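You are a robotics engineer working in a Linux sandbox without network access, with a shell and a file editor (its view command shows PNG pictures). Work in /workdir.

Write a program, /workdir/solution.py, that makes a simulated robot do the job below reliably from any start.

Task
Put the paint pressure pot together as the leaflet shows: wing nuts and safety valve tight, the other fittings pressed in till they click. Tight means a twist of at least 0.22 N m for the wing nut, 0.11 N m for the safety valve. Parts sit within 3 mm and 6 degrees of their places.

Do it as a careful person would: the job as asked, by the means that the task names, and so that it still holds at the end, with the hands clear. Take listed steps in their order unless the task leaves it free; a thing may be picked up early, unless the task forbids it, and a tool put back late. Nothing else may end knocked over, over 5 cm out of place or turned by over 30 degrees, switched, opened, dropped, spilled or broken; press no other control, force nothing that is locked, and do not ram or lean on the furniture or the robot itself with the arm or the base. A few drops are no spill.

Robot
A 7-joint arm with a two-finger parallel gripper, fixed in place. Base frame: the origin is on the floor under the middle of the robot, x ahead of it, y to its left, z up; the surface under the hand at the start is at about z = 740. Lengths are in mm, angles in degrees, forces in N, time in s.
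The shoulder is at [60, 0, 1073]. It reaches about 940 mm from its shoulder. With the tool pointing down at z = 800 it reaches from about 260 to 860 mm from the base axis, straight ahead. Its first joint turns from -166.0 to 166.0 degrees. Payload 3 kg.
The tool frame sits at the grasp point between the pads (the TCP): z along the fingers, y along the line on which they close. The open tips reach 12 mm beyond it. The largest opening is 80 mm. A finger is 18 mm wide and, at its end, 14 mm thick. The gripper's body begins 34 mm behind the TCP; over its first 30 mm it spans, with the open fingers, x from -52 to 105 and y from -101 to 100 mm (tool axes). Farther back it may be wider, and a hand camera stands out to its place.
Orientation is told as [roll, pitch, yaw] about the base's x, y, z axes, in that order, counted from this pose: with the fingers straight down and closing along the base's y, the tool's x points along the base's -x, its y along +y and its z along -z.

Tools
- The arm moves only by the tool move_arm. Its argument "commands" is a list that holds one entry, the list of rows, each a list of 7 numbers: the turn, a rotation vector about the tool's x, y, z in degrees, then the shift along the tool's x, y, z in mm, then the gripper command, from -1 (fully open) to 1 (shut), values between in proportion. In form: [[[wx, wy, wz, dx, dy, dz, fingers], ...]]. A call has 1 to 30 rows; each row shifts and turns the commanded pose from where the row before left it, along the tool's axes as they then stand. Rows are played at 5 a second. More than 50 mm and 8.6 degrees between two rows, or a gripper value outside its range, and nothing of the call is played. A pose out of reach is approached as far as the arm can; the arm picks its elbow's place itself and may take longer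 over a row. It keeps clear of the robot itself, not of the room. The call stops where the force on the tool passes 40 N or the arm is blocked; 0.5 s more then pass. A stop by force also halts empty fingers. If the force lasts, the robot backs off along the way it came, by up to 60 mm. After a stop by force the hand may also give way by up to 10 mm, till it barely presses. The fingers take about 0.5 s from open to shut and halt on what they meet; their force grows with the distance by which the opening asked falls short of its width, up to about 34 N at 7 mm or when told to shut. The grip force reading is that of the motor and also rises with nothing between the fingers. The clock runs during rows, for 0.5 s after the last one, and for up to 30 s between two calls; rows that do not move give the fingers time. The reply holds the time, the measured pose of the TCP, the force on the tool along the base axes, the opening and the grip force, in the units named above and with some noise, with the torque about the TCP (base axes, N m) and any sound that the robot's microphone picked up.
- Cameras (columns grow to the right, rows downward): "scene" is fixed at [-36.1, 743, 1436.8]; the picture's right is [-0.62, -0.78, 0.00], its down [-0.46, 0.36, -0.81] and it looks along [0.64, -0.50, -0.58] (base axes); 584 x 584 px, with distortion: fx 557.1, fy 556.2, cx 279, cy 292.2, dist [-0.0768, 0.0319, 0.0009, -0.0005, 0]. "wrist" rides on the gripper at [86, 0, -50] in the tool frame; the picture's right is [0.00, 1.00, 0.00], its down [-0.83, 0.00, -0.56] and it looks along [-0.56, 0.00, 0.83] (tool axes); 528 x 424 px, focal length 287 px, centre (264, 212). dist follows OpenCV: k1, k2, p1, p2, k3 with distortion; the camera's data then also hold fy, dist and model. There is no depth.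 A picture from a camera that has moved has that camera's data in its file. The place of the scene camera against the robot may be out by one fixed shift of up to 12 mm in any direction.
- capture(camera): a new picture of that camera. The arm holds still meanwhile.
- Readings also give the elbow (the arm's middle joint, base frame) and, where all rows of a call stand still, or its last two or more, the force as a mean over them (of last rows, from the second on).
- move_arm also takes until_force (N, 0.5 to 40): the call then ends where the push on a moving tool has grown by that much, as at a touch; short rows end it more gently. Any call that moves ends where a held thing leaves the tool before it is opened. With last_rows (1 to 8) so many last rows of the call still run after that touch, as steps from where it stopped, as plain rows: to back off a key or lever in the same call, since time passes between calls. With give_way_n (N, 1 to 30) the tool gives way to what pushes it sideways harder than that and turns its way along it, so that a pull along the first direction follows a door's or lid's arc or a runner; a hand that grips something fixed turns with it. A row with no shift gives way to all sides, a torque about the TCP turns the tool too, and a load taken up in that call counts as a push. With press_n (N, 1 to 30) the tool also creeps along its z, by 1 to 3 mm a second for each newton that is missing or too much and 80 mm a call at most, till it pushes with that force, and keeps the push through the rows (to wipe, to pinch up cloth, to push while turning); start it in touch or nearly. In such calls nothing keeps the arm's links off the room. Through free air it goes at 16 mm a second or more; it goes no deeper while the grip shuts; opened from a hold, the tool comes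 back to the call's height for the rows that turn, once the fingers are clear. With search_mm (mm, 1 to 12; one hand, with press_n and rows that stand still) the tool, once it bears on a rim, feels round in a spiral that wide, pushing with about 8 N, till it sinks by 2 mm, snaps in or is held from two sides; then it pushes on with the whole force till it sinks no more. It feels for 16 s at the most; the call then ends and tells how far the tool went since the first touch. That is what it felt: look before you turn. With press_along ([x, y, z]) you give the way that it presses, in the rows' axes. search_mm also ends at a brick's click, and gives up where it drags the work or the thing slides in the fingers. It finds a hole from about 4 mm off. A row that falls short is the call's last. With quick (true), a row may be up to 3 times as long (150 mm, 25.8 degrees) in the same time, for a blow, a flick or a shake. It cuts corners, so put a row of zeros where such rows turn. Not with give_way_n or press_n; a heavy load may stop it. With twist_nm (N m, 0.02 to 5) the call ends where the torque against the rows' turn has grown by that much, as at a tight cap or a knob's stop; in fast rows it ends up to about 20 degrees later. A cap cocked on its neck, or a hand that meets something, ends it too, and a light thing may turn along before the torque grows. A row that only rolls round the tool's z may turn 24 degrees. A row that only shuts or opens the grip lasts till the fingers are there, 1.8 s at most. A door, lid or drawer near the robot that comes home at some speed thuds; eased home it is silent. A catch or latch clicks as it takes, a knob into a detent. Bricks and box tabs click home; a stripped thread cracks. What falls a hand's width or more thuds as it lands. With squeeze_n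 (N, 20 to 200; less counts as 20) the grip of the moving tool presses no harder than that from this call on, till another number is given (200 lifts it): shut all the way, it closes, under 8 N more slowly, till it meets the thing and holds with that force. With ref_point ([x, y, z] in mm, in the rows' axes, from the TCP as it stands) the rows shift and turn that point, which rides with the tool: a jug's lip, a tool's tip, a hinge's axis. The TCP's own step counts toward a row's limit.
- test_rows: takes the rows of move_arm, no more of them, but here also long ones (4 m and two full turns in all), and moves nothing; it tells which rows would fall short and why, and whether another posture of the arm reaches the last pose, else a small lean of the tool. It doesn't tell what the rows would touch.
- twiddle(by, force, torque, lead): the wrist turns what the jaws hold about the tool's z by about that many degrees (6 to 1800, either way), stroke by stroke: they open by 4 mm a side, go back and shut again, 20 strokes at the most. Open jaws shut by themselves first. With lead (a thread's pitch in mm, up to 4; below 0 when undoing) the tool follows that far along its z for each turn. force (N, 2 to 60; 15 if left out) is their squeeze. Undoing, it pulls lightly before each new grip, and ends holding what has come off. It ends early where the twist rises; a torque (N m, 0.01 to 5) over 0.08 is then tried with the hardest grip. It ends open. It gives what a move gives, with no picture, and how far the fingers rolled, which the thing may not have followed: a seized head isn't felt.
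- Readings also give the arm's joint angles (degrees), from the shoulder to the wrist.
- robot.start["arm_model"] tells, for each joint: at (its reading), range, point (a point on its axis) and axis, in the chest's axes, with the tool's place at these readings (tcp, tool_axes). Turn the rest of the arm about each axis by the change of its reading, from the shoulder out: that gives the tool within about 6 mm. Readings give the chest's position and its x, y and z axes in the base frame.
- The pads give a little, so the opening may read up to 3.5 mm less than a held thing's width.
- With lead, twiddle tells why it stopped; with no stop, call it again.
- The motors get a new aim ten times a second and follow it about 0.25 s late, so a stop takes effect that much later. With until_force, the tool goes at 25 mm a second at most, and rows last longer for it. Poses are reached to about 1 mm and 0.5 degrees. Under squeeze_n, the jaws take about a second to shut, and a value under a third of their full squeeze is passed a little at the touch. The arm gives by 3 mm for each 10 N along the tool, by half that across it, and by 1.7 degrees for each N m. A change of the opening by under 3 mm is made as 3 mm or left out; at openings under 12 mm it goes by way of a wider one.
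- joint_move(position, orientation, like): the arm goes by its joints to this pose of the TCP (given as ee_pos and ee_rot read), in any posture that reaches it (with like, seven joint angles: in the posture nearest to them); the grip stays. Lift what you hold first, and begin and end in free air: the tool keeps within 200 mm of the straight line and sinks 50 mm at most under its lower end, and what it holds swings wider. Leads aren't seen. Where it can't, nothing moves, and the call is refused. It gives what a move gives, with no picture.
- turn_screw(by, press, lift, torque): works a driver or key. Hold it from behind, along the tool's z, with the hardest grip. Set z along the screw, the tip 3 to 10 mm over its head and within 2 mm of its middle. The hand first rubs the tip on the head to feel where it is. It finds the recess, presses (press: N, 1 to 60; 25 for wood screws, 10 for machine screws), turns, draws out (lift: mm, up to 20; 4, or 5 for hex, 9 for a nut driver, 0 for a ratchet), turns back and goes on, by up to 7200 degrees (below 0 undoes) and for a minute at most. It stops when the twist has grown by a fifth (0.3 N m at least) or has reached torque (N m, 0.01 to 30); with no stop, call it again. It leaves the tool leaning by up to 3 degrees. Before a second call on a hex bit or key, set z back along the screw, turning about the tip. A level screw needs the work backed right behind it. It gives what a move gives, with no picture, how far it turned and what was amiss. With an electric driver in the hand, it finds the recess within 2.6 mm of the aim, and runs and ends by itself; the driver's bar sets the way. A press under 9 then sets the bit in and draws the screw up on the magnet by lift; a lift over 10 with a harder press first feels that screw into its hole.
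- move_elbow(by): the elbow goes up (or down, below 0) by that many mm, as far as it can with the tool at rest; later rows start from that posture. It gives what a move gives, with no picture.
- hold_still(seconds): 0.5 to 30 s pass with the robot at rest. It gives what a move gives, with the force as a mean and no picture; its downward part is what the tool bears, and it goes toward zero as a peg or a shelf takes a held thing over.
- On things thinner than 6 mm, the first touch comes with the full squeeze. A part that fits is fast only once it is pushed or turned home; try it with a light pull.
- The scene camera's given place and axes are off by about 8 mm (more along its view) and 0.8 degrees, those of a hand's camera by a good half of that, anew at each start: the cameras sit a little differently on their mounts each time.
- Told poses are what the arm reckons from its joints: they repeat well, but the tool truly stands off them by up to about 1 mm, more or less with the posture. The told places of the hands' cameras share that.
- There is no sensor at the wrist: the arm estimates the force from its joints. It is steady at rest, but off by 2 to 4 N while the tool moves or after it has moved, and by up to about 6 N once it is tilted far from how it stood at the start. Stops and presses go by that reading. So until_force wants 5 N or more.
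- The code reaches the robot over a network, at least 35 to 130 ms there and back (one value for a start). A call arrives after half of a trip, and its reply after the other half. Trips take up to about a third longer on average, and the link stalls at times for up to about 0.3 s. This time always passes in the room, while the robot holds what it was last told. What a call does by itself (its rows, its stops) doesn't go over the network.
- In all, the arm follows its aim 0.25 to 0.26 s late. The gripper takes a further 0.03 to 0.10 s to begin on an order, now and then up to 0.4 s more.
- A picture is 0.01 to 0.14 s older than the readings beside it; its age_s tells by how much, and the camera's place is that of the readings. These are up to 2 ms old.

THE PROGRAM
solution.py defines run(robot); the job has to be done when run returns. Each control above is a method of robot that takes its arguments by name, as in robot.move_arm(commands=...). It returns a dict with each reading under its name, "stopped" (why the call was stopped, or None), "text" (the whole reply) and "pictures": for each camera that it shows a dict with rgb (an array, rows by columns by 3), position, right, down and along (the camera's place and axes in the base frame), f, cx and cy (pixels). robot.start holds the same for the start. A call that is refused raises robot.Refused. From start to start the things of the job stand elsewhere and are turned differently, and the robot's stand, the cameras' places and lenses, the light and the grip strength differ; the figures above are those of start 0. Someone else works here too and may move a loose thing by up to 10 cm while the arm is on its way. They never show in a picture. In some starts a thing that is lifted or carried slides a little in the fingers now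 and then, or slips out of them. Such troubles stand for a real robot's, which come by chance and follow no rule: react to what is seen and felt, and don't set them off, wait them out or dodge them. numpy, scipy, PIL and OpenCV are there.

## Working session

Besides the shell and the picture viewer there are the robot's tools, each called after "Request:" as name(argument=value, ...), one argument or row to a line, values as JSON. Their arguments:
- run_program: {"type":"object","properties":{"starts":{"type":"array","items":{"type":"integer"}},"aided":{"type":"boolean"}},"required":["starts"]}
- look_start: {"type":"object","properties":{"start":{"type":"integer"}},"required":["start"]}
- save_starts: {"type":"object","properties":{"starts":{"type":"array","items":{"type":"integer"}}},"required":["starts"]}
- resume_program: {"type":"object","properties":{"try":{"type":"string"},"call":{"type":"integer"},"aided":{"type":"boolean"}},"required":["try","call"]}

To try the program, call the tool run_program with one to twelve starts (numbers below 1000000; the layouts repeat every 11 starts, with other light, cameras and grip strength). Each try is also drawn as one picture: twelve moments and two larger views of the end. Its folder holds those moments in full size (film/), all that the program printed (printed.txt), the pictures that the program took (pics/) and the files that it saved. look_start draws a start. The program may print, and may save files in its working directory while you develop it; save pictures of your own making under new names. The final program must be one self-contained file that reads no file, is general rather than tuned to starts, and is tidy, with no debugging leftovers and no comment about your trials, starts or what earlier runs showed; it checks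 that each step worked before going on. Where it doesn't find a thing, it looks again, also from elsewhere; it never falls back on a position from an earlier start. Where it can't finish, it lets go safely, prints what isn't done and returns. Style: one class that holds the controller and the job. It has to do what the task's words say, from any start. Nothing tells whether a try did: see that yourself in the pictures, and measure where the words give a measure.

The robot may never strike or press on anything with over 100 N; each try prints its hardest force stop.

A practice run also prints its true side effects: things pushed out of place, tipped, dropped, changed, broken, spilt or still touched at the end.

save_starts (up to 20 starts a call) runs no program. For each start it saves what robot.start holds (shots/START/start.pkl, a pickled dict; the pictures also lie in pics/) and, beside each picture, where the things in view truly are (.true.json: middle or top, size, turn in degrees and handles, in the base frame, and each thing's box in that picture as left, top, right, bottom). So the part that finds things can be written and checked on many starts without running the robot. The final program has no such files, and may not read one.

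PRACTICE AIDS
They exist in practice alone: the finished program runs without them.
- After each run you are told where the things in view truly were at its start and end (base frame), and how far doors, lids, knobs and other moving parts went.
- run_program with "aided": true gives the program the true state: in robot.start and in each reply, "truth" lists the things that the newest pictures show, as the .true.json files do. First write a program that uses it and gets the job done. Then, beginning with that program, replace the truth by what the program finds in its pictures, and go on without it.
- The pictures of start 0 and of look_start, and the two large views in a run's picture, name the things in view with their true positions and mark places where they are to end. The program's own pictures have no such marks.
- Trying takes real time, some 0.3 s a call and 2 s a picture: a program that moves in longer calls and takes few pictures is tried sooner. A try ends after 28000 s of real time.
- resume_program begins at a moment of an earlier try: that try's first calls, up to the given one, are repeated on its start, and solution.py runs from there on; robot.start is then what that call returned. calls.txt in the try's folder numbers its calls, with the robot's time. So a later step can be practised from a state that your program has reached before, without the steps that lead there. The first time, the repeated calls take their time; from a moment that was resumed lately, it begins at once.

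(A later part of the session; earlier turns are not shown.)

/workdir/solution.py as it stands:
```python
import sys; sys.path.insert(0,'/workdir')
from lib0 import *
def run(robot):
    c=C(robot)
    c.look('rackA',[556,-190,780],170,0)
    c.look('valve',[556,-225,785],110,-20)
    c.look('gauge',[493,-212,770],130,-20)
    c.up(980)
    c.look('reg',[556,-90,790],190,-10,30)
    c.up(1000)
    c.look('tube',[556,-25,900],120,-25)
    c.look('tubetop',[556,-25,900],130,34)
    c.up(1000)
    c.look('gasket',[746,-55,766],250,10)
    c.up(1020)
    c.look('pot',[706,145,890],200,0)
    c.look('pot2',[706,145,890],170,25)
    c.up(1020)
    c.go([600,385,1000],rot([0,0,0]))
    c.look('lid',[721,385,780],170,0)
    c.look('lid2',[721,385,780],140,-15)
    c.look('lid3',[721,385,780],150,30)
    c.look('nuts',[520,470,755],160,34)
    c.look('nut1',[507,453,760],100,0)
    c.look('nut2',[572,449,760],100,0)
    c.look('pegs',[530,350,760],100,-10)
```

View /workdir/pics/a.png

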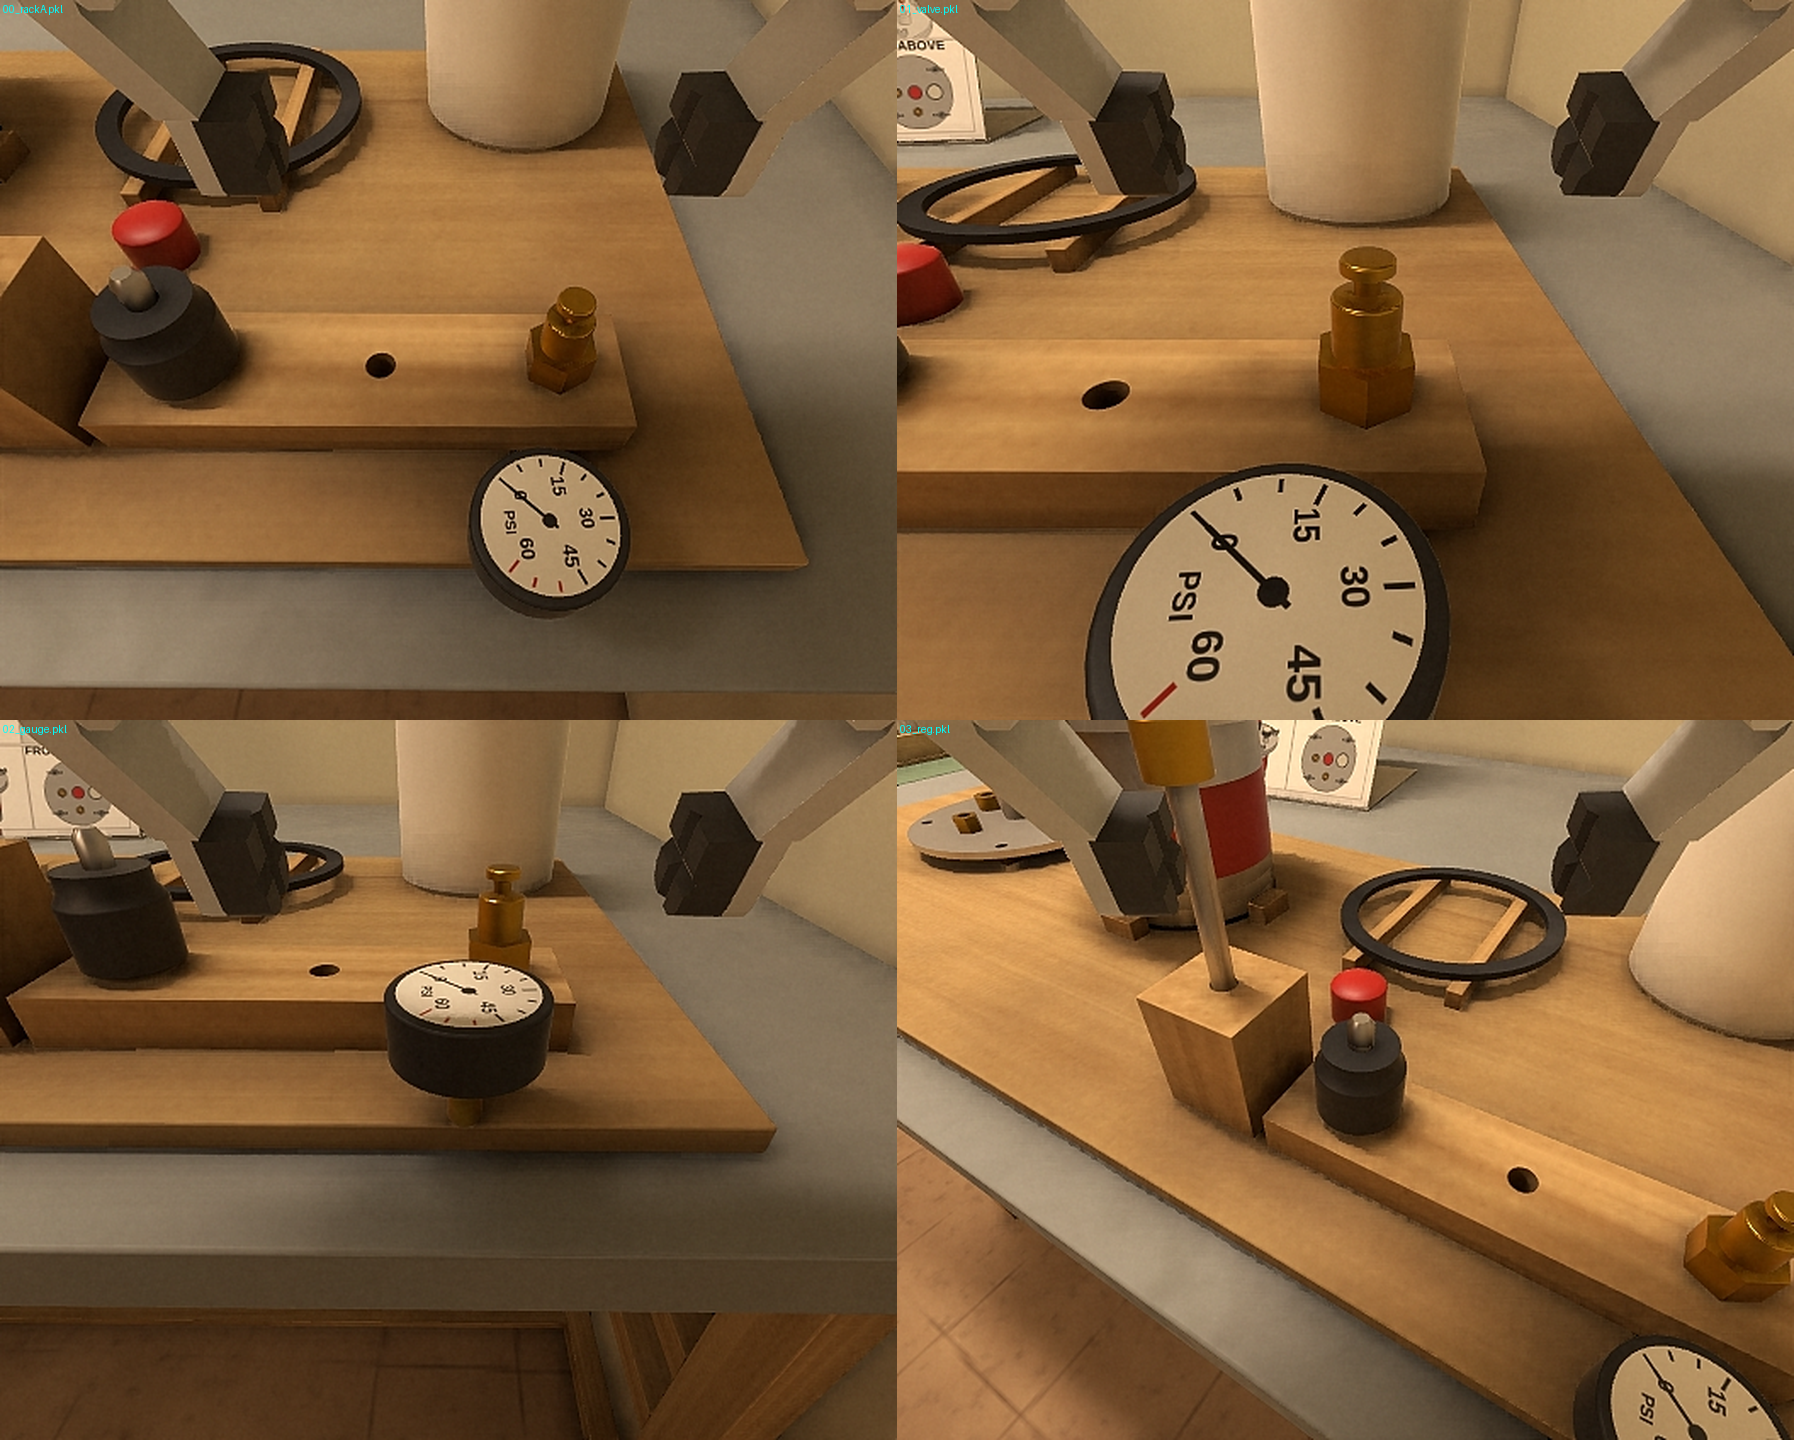

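View /workdir/pics/b.png

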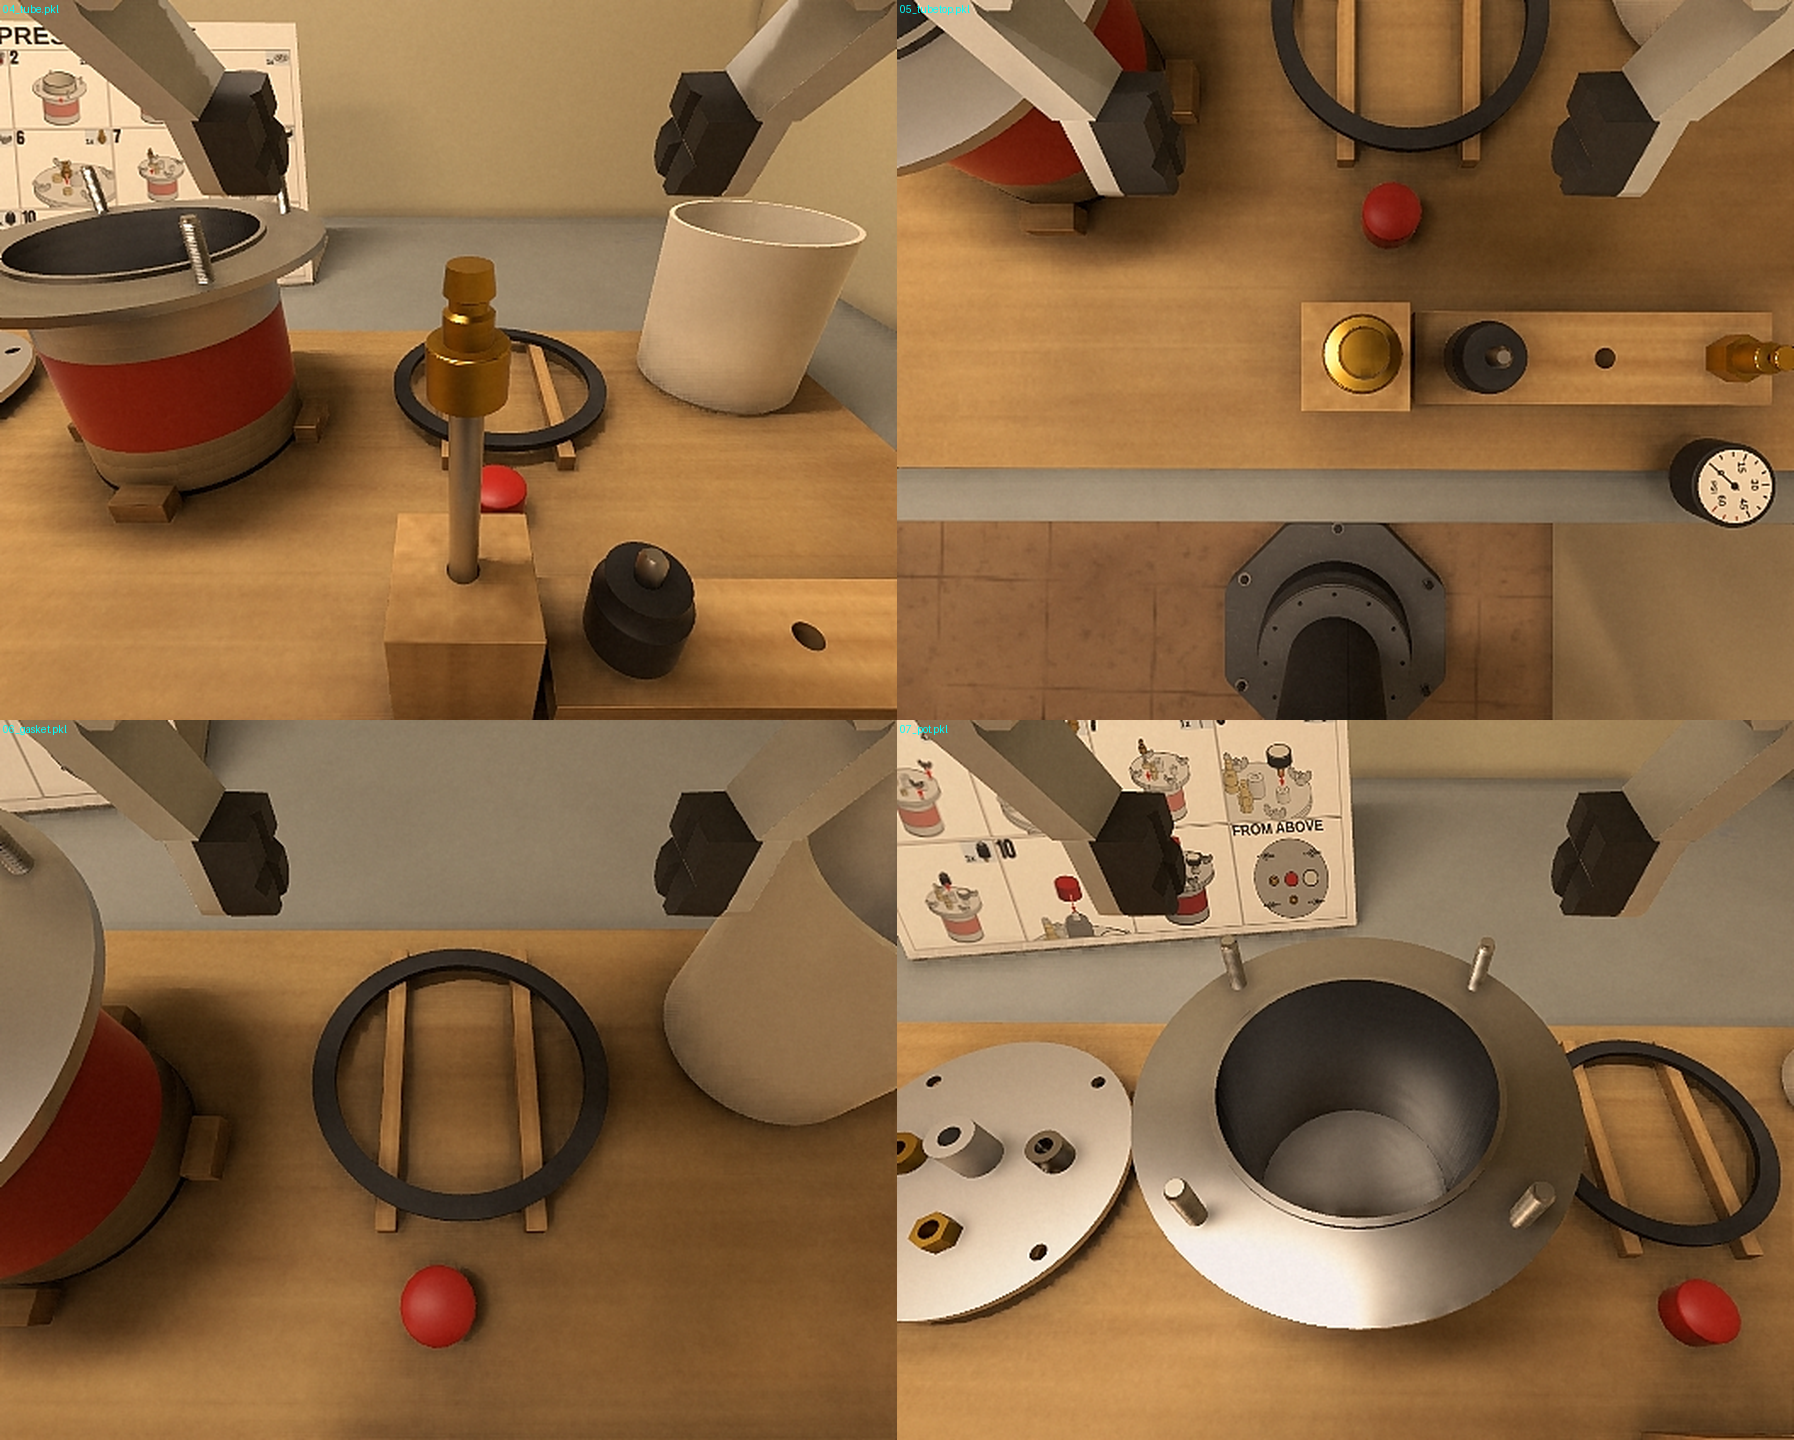

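View /workdir/pics/c.png

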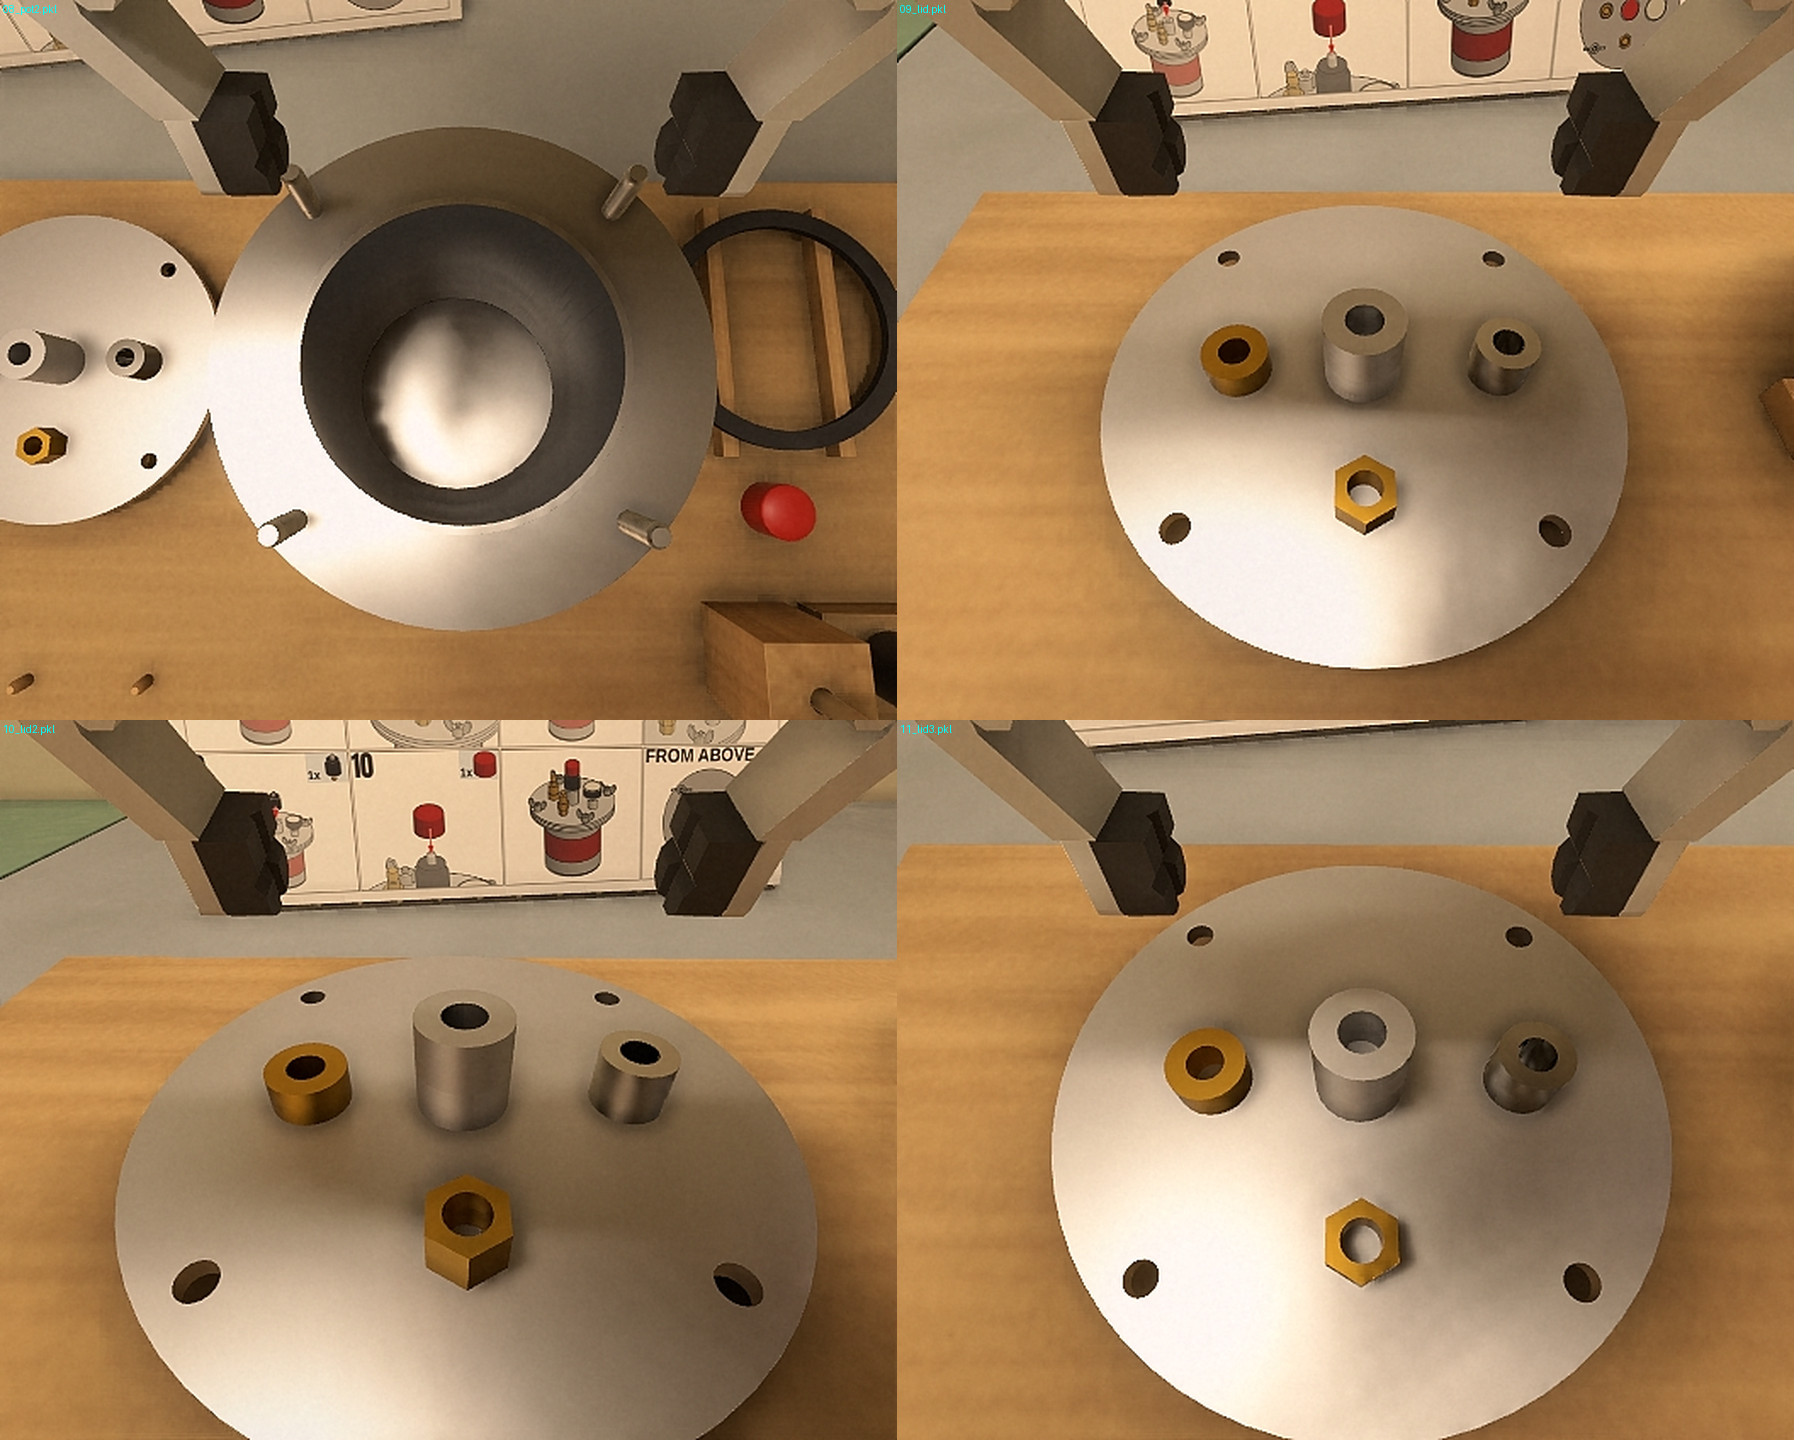

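View /workdir/pics/d.png

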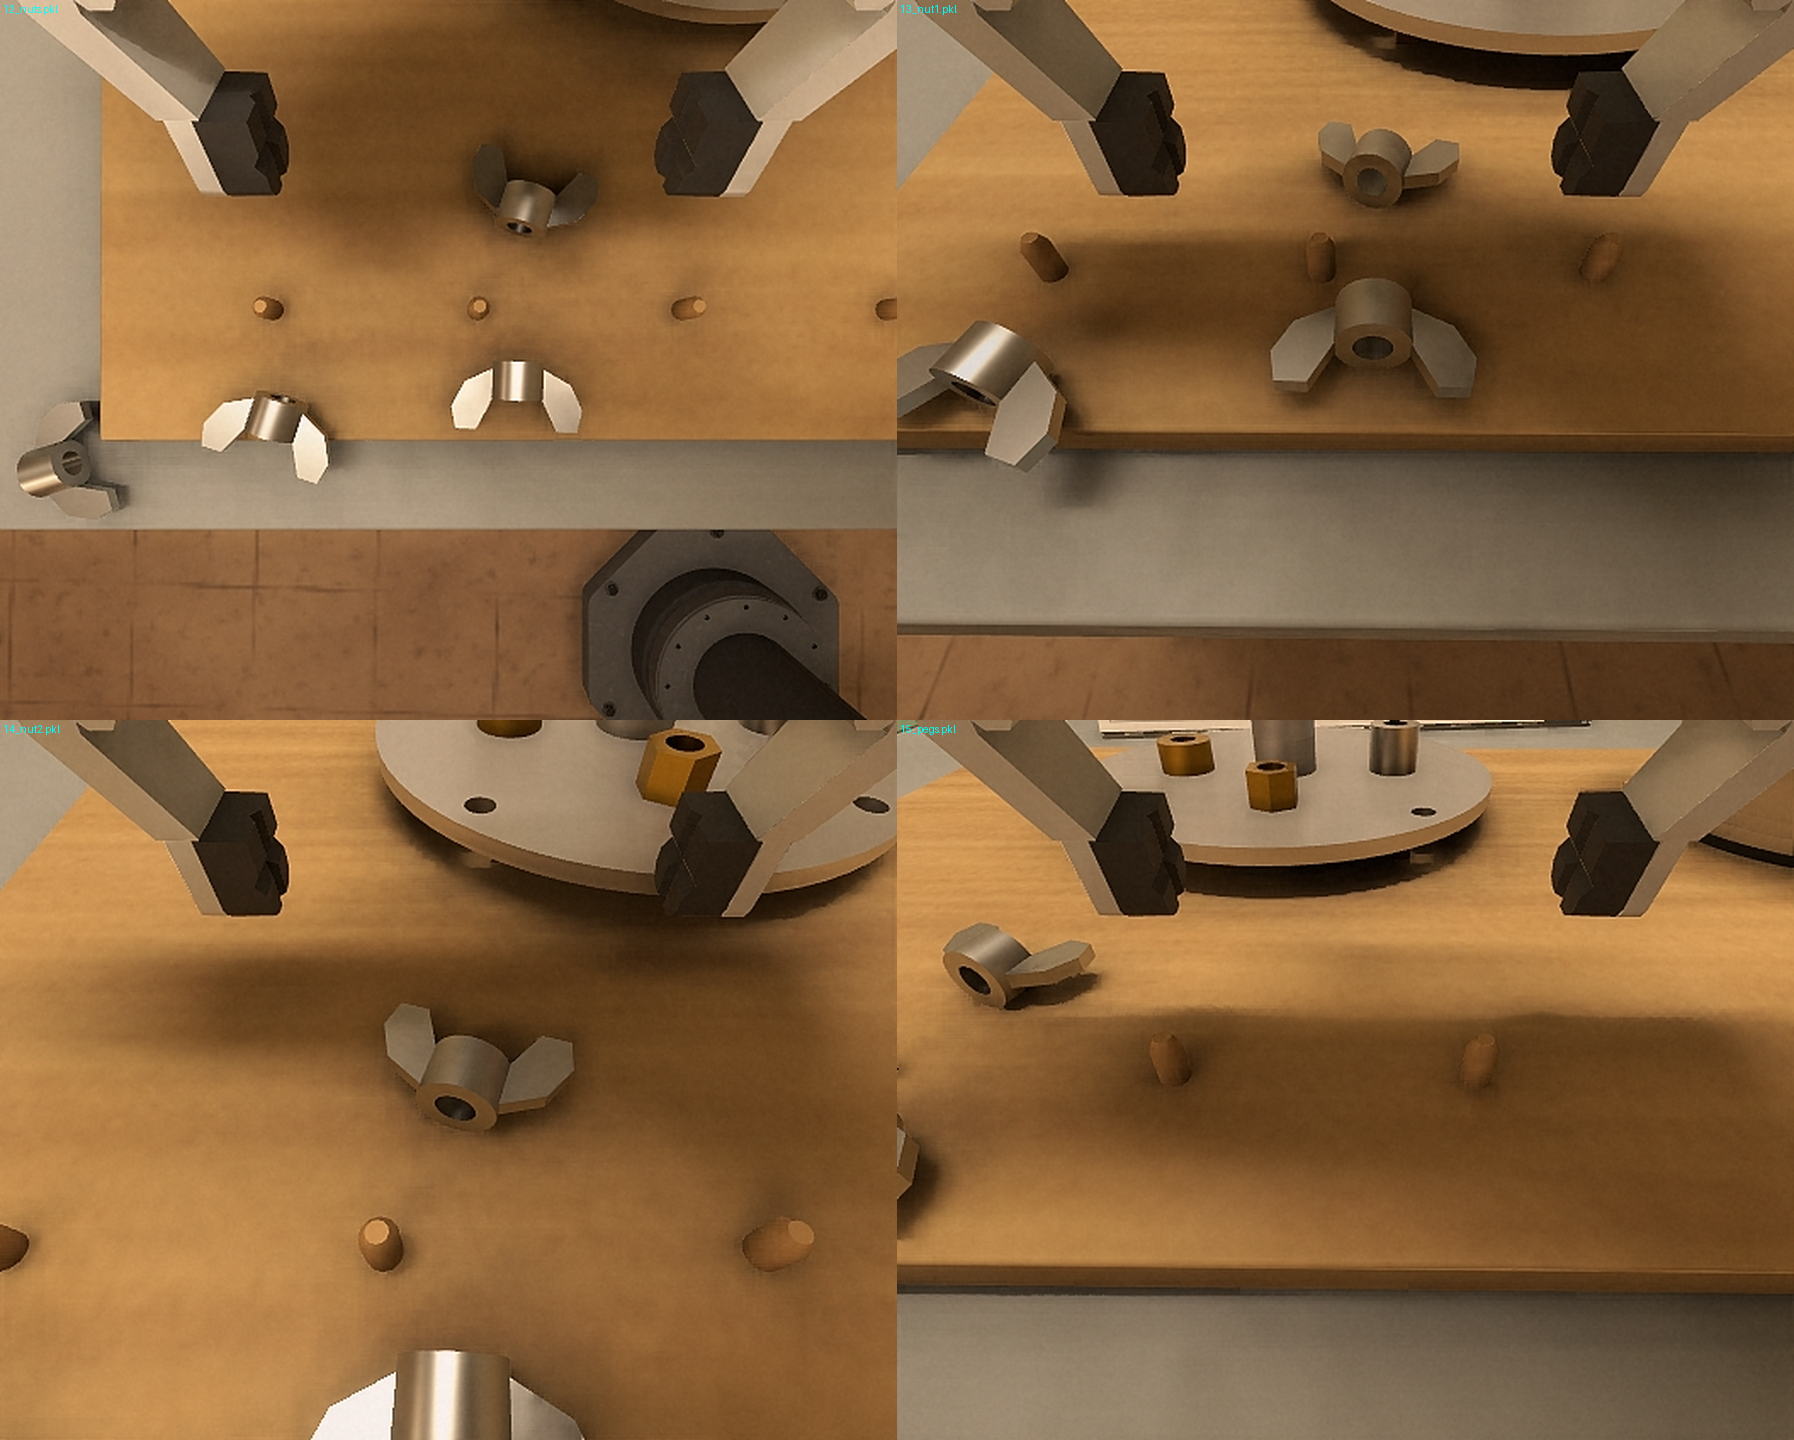

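```bash
cd /workdir
cat > meas.py <<'EOF'
import pickle,glob,numpy as np,cv2
from scipy.spatial.transform import Rotation as Ro
from scipy.optimize import least_squares
from scipy.ndimage import map_coordinates
def load(run): return [pickle.load(open(f,'rb')) for f in sorted(glob.glob(run+'/*.pkl'))]
def cam(p,d):
    R=np.array([p['right'],p['down'],p['along']]).T; u,_,v=np.linalg.svd(R); R=u@v
    return np.array(p['position'])+R@d[:3], R@Ro.from_rotvec(np.radians(d[3:6])).as_matrix()
def proj(p,d,X):
    c,R=cam(p,d); q=(X-c)@R; return np.stack([p['f']*q[...,0]/q[...,2]+p['cx']-.5,p['f']*q[...,1]/q[...,2]+p['cy']-.5],-1)
def grad(p):
    if 'g' not in p:
        im=cv2.GaussianBlur(np.sqrt(p['rgb'].astype(np.float32)+4),(0,0),0.7)
        p['g']=(cv2.Sobel(im,cv2.CV_32F,1,0)/8,cv2.Sobel(im,cv2.CV_32F,0,1)/8)
    return p['g']
def search(p,uv,n,rng):
    gx,gy=grad(p); s=np.arange(-rng,rng+.01,.25); P=(uv[:,None]+s[None,:,None]*n[:,None]).astype(np.float32)
    a=cv2.remap(gx,P[...,0],P[...,1],cv2.INTER_CUBIC);b=cv2.remap(gy,P[...,0],P[...,1],cv2.INTER_CUBIC)
    m=np.linalg.norm(a*n[:,None,0,None]+b*n[:,None,1,None],axis=2)
    k=m.argmax(1); ok=(k>0)&(k<len(s)-1)&(m.max(1)>.25)&(uv[:,0]>3)&(uv[:,0]<524)&(uv[:,1]>3)&(uv[:,1]<420)
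    return uv+s[k][:,None]*n,ok
def circ(c,r,n=60,a0=0,a1=360):
    t=np.radians(np.linspace(a0,a1,n,endpoint=False)); return np.array(c)+r*np.stack([np.cos(t),np.sin(t),0*t],1),np.stack([-np.sin(t),np.cos(t),0*t],1)
def seg(a,b,n=20):
    a=np.array(a,float);b=np.array(b,float);t=np.linspace(.1,.9,n)[:,None]; return a+t*(b-a),np.tile((b-a)/np.linalg.norm(b-a),(n,1))
def fit(pics,model,P,free,rngs=(8,5,3,2,1.5,1.5),per=0.4):
    P=dict(P); ks=list(pics); x=np.r_[[P[k] for k in free],np.zeros(3*len(ks))]
    def un(x):
        Q=dict(P); Q.update(zip(free,x)); return Q,np.array([Q[k] for k in ('cx','cy','cz','rx','ry','rz')]),x[len(free):].reshape(-1,3)
    for rng in rngs:
        Q,d,o=un(x); obs=[]
        for j,k in enumerate(ks):
            X,T=model(Q,k); uv=proj(pics[k],d,X+o[j]); t=proj(pics[k],d,X+o[j]+.1*T)-uv; t/=np.linalg.norm(t,axis=1)[:,None]; n=t[:,::-1]*[1,-1]
            e,ok=search(pics[k],uv,n,rng); obs.append((e,n,ok))
        def res(x):
            Q,d,o=un(x)
            return np.concatenate([(((proj(pics[k],d,model(Q,k)[0]+o[j])-e)*n).sum(1))[ok] for j,(k,(e,n,ok)) in enumerate(zip(ks,obs))]+[o.ravel()/per*.3])
        r=least_squares(res,x,loss='cauchy',f_scale=max(.3,rng/6)); x=r.x
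    Q,d,o=un(x); print('med res',np.median(abs(r.fun)),len(r.fun)); print({k:round(float(Q[k]),2) for k in free}); print(o.round(2).tolist()); return Q,d,o
def draw(pics,model,Q,d,o,out,cols=2,sc=1.7):
    ims=[]
    for j,k in enumerate(pics):
        im=cv2.resize(pics[k]['rgb'][...,::-1],None,fx=sc,fy=sc,interpolation=cv2.INTER_CUBIC)
        for u in proj(pics[k],d,model(Q,k)[0]+o[j]): cv2.circle(im,tuple(np.clip(((u+.5)*sc-.5)*16,-1e5,1e5).astype(int).tolist()),10,(0,255,0),-1,cv2.LINE_AA,4)
        ims.append(im[::-1,::-1])
    while len(ims)%cols: ims.append(ims[0]*0)
    cv2.imwrite(out,np.vstack([np.hstack(ims[i:i+cols]) for i in range(0,len(ims),cols)]))
def cat(L): return np.vstack([l[0] for l in L]),np.vstack([l[1] for l in L])
def ray(p,d,uv):
    c,R=cam(p,d); v=R@np.array([(uv[0]+.5-p['cx'])/p['f'],(uv[1]+.5-p['cy'])/p['f'],1]); return c,v/np.linalg.norm(v)
def onz(p,d,uv,z):
    c,v=ray(p,d,uv); return c+v*(z-c[2])/v[2]
def tri(obs,d):
    A=0;b=0
    for p,uv in obs:
        c,v=ray(p,d,uv); M=np.eye(3)-np.outer(v,v); A=A+M; b=b+M@c
    return np.linalg.solve(A,b)
def mpx(x,y,sc=1.7):  # montage pixel -> picture pixel
    w,h=int(528*sc),int(424*sc); return (527-((x%w+.5)/sc-.5),423-((y%h+.5)/sc-.5))
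EOF
cat > m1.py <<'EOF'
from meas import *
A=load('runs/005_start0'); d=np.zeros(6)
np.set_printoptions(precision=1,suppress=True)
L=np.array([721,385,0]);Pp=np.array([706,145,0])
pts={'hole--':[(9,(1554,530)),(10,(738,1283)),(11,(1581,1282)),(7,(1038,1252)),(8,(148,461))],
'hole-+':[(9,(1174,528)),(10,(196,1281)),(11,(1140,1278))],
'hole+-':[(9,(1493,259)),(10,(607,998)),(11,(1518,936)),(7,(1098,1082)),(8,(168,269))],
'centre':[(9,(1364,319)),(10,(464,1015)),(11,(1362,1031)),(7,(948,1136)),(8,(19,353))],
'gauge':[(9,(1508,342)),(10,(639,1052)),(11,(1538,1054)),(7,(1045,1145)),(8,(126,356))],
'tube':[(9,(1234,350)),(10,(305,1067)),(11,(1204,1061))],
'valve':[(9,(1365,487)),(10,(467,1214)),(11,(1362,1240)),(7,(930,1229)),(8,(33,445))]}
for k,v in pts.items(): print(k,tri([(A[i],mpx(*u)) for i,u in v],d)-L)
print('stud top',tri([(A[7],mpx(1540,1190)),(A[8],mpx(660,537)),(A[4],mpx(189,217))],d)-Pp)
print('stud base',tri([(A[7],mpx(1522,1219)),(A[8],mpx(628,519)),(A[4],mpx(204,281))],d)-Pp)
EOF
python3 m1.py
```

```text
hole-- [-55.4 -63.8 766.9]
hole-+ [-55.9  53.5 770.1]
hole+- [ 62.4 -64.4 767.1]
centre [  3.8  -5.1 797.1]
gauge [  4.2 -55.7 784.3]
tube [  1.9  40.6 782.1]
valve [-46.   -4.8 778.6]
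stud top [-55.8 -62.7 908.8]
stud base [-56.1 -63.4 881.8]
```

```bash
cd /workdir; cat > m2.py <<'EOF'
from meas import *
A=load('runs/005_start0')
def model(Q,k):
    L=np.array([Q['X']+15,Q['Y']+240,0]);P=np.array([Q['X'],Q['Y'],0]); M=[]
    if k in (7,8,9,10,11,14,15):
        if k in (9,10,11): M.append(circ(L+[0,0,Q['lz']],Q['lr'],120))
        elif k in (14,15): M.append(circ(L+[0,0,Q['lz']],Q['lr'],30,150,195))
        else: M.append(circ(L+[0,0,Q['lz']],Q['lr'],30,-60,10))
        for sx in (-1,1):
            for sy in (-1,1): 
                if k<14 or sx<0: M.append(circ(L+[sx*Q['h'],sy*Q['h'],Q['lz']],Q['hr'],16))
        if k<14:
            M+=[circ(L+[0,0,Q['cz_']],Q['cr'],30),circ(L+[0,0,Q['cz_']],Q['ci'],16),circ(L+[0,Q['gy'],Q['gz']],Q['gr'],30),circ(L+[0,Q['gy'],Q['gz']],Q['gi'],16),
            circ(L+[0,Q['ty'],Q['tz']],Q['tr'],30),circ(L+[0,Q['ty'],Q['tz']],Q['ti'],16),circ(L+[Q['vx'],0,Q['vz']],Q['vi'],16)]
    if k in (7,8):
        M+=[circ(P+[0,0,Q['fz']],Q['fr'],120),circ(P+[0,0,Q['iz']],Q['ir'],80)]
        for sy in (-1,1): M.append(circ(P+[-Q['h'],sy*Q['h'],Q['sz']],Q['sr'],12))
    if k==4: M+=[circ(P+[0,0,Q['iz']],Q['ir'],60)]
    G=P+[40,-200,0]
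    if k in (6,): M+=[circ(G+[0,0,Q['kz']],Q['kr'],40,-80,80),circ(G+[0,0,Q['kz']],Q['ki'],40,100,260)]
    if k in (3,4,1): M+=[circ(G+[0,0,Q['kz']],Q['kr'],30,-50,50),circ(G+[0,0,Q['kz']],Q['ki'],30,130,230)]
    if k in (0,1,2,3,4,5): M.append(circ(P+[Q['ox'],Q['oy'],Q['oz']],Q['or'],20))
    if k in (6,9,10,11,1): M.append(seg(P+[145,-400,752],P+[145,450,752],80))
    if k in (12,): M.append(seg(P+[-215,250,752],P+[-215,330,752],20))
    if k in (12,14,9,10): M.append(seg(P+[-200,450,752],P+[145,450,752],40))
    return cat(M)
P=dict(cx=0,cy=4.5,cz=0,rx=0,ry=0,rz=0,X=706,Y=145,lz=770,lr=95,h=58.5,hr=5,cz_=800,cr=13,ci=6,gy=-50,gz=787,gr=11,gi=5,ty=45,tz=783,tr=11,ti=5,vx=-48,vz=783,vi=5.5,fz=883,fr=95,iz=886,ir=59,sz=910,sr=4,kz=769,kr=76,ki=64,ox=-150,oy=-305,oz=774)
P['or']=5
pics={k:A[k] for k in (0,1,2,3,4,5,6,7,8,9,10,11,12,14,15)}
Q,d,o=fit(pics,model,P,['cx','cy','cz','rx','ry','rz','oz','oy'],(10,8,6,5),per=.1)
Q,d,o=fit(pics,model,Q,[k for k in P if k not in('lz',)],(6,5,4,3,2,1.5,1.5))
pickle.dump((Q,d,dict(zip(pics,o))),open('cal0.pkl','wb'))
sel=[4,7,8,10]; ks=list(pics)
draw({k:A[k] for k in sel},model,Q,d,[o[ks.index(k)] for k in sel],'pics/a.png',sc=1.5)
EOF
python3 m2.py
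```

```text
med res 0.6004778567662826 2138
{'cx': 4.1, 'cy': -0.22, 'cz': -3.9, 'rx': 0.15, 'ry': 0.26, 'rz': -0.17, 'oz': 771.39, 'oy': -305.4}
[[-0.07, 10.87, -0.04], [-0.1, 14.58, -9.1], [-0.01, 11.69, -0.03], [-0.19, 0.1, -10.23], [-0.2, -0.28, -0.11], [0.12, 0.04, -0.01], [-0.03, -0.07, -0.09], [0.03, 0.07, 0.07], [0.32, -0.07, -0.66], [0.09, 0.02, 0.7], [-10.05, 3.87, 4.81], [-7.16, 4.21, 5.7], [1.24, -0.98, -0.07], [-5.84, 1.84, -1.27], [-18.75, -5.42, 2.57]]
med res 0.014919439125749254 2460
{'cx': 3.37, 'cy': -2.42, 'cz': -4.42, 'rx': -0.05, 'ry': 0.27, 'rz': -0.21, 'X': 704.86, 'Y': 144.26, 'lr': 95.26, 'h': 58.88, 'hr': 4.84, 'cz_': 800.06, 'cr': 13.99, 'ci': 6.44, 'gy': -50.13, 'gz': 788.06, 'gr': 10.97, 'gi': 5.37, 'ty': 46.15, 'tz': 781.99, 'tr': 11.96, 'ti': 5.6, 'vx': -50.19, 'vz': 782.95, 'vi': 5.5, 'fz': 881.99, 'fr': 95.06, 'iz': 885.06, 'ir': 59.89, 'sz': 909.78, 'sr': 3.0, 'kz': 769.0, 'kr': 76.64, 'ki': 64.18, 'ox': -149.97, 'oy': -305.03, 'oz': 771.82, 'or': 5.54}
[[0.0, 0.21, 0.03], [-0.61, 0.08, 0.07], [0.0, 0.12, -0.09], [-0.0, 0.01, 0.1], [-0.65, 0.08, -0.04], [0.41, -0.12, 0.06], [-0.08, -0.01, -0.58], [-0.13, -0.04, 0.19], [0.01, -0.11, 0.14], [-0.01, 0.04, -0.09], [-0.2, 0.16, -0.46], [0.01, -0.13, -0.17], [0.69, -0.28, -0.2], [0.32, -0.12, -0.13], [0.16, 0.07, 0.14]]
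```

View /workdir/pics/a.png

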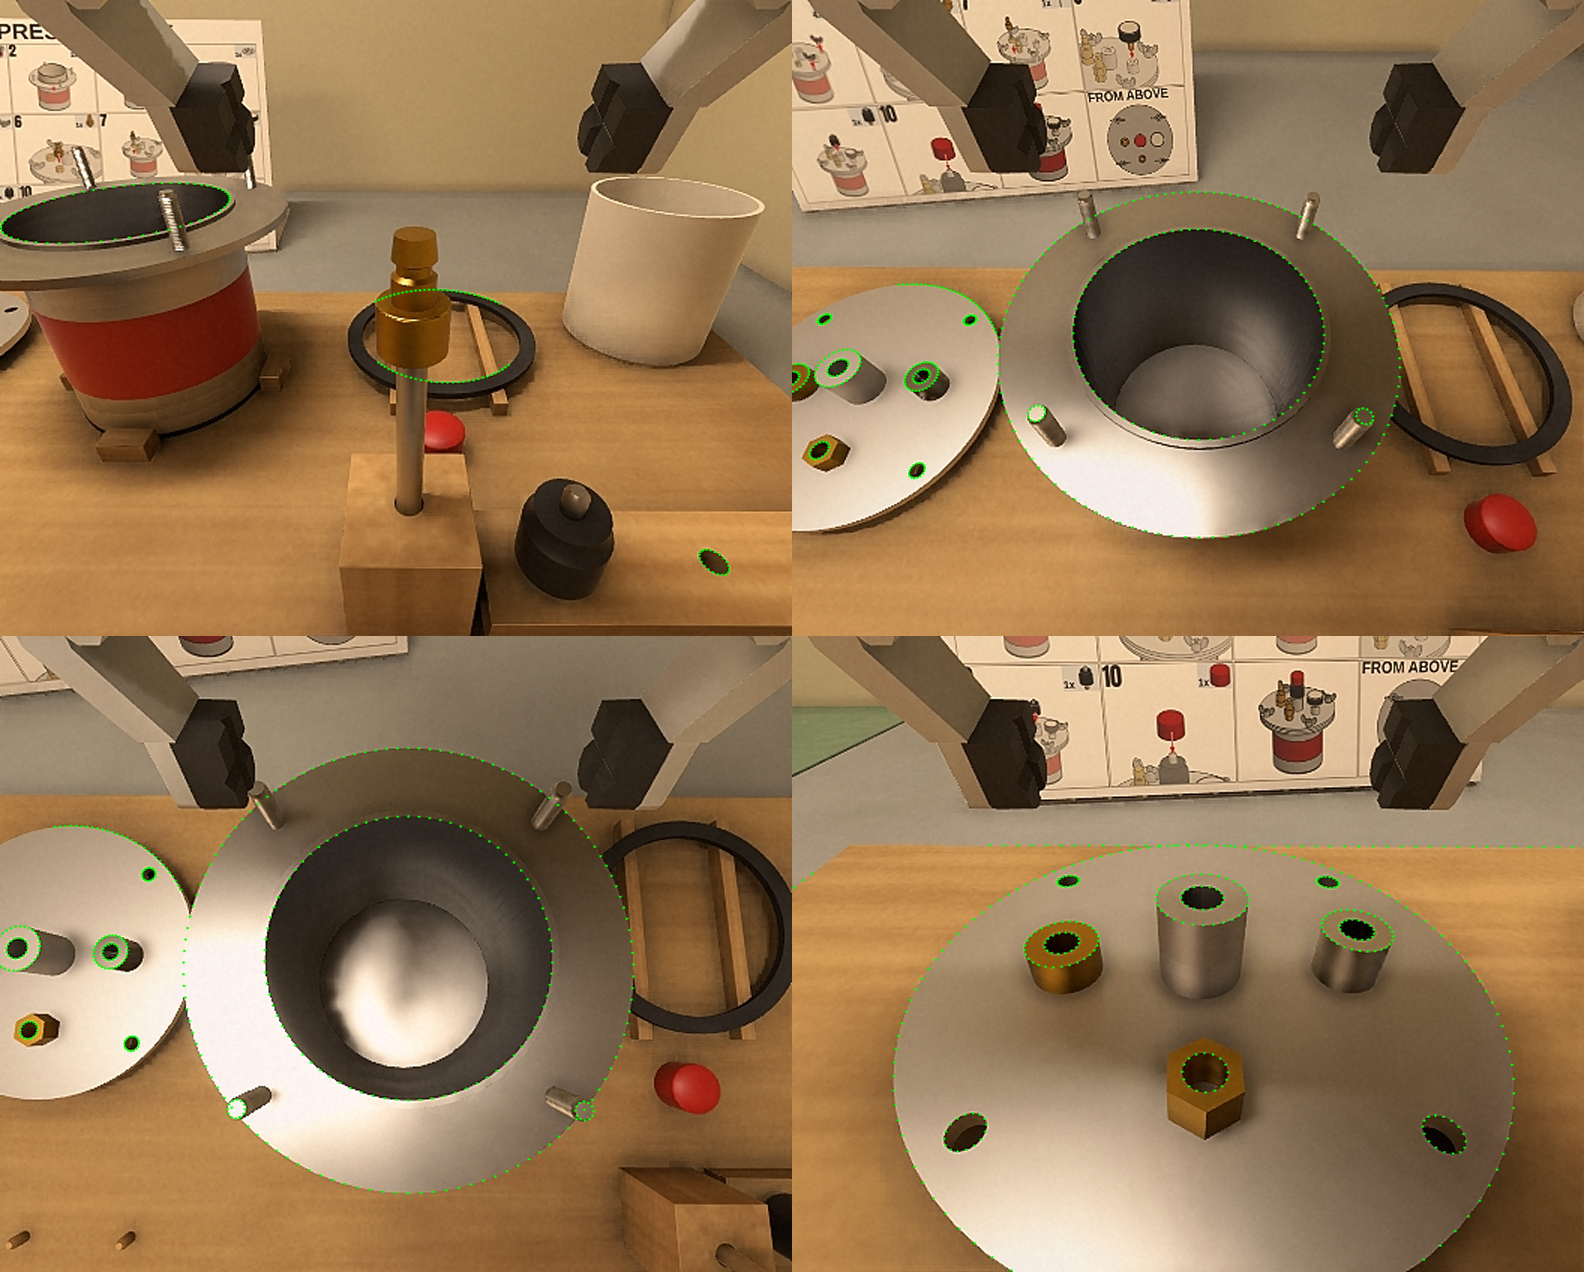

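```bash
cd /workdir; cat > m3.py <<'EOF'
from meas import *
A=load('runs/005_start0'); Q,d,o=pickle.load(open('cal0.pkl','rb'))
np.set_printoptions(precision=1,suppress=True)
# ortho views on a vertical plane through a part's axis, and on horizontal planes
def plane(k,O,u,v,ur,vr,s=10):
    U,V=np.meshgrid(np.arange(ur[0],ur[1],1/s),np.arange(vr[1],vr[0],-1/s))
    X=np.array(O)+o.get(k,0)+U[...,None]*np.array(u)+V[...,None]*np.array(v)
    P=proj(A[k],d,X).astype(np.float32); im=cv2.remap(A[k]['rgb'],P[...,0],P[...,1],cv2.INTER_CUBIC)[...,::-1].copy()
    im=(255*(im/255.)**.7).astype(np.uint8)
    for a in range(int(np.ceil(ur[0]/5))*5,int(ur[1]),5):
        for b in range(int(np.ceil(vr[0]/5))*5,int(vr[1]),5):
            cv2.circle(im,(int((a-ur[0])*s),int((vr[1]-b)*s)),2 if a%10==0 and b%10==0 else 1,(255,255,0),-1)
    for b in range(int(np.ceil(vr[0]/10))*10,int(vr[1]),10): cv2.putText(im,str(b),(2,int((vr[1]-b)*s)+4),0,.4,(255,255,255))
    return im
def side(k,xy,zr,w=22):
    c,_=cam(A[k],d); h=np.array([xy[0]-c[0],xy[1]-c[1],0]); h/=np.linalg.norm(h)
    return plane(k,[xy[0],xy[1],0],np.cross(h,[0,0,1]),[0,0,1],(-w,w),zr,8)
X,Y=Q['X'],Q['Y']
r1=np.hstack([side(1,(X-150,Y-370),(755,830)),side(2,(X-150,Y-235),(755,830)),side(4,(X-150,Y-170),(860,935)),side(2,(492,-212.7),(735,810),26),side(15,(X-170,Y+190),(735,810),12)])
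r2=np.hstack([plane(12,[506,452.3,760.5],[0,1,0],[-1,0,0],(-25,25),(-20,20),10),plane(5,[X-150,Y-235,820],[0,-1,0],[1,0,0],(-10,10),(-10,10),20),plane(3,[X-150,Y-235,820],[0,-1,0],[1,0,0],(-10,10),(-10,10),20)])
w=max(r1.shape[1],r2.shape[1]); pad=lambda a:np.pad(a,((0,0),(0,w-a.shape[1]),(0,0)))
cv2.imwrite('pics/a.png',np.vstack([pad(r1),pad(r2)]))
im=A[5]['rgb'][::-1,::-1][30:130,80:180]; im2=A[12]['rgb'][::-1,::-1][30:130,370:470]
cv2.imwrite('pics/b.png',cv2.resize((255*(np.hstack([im,im2])[...,::-1]/255.)**.5).astype(np.uint8),None,fx=6,fy=6,interpolation=cv2.INTER_CUBIC))
EOF
python3 m3.py
```

```text
(no output)
```

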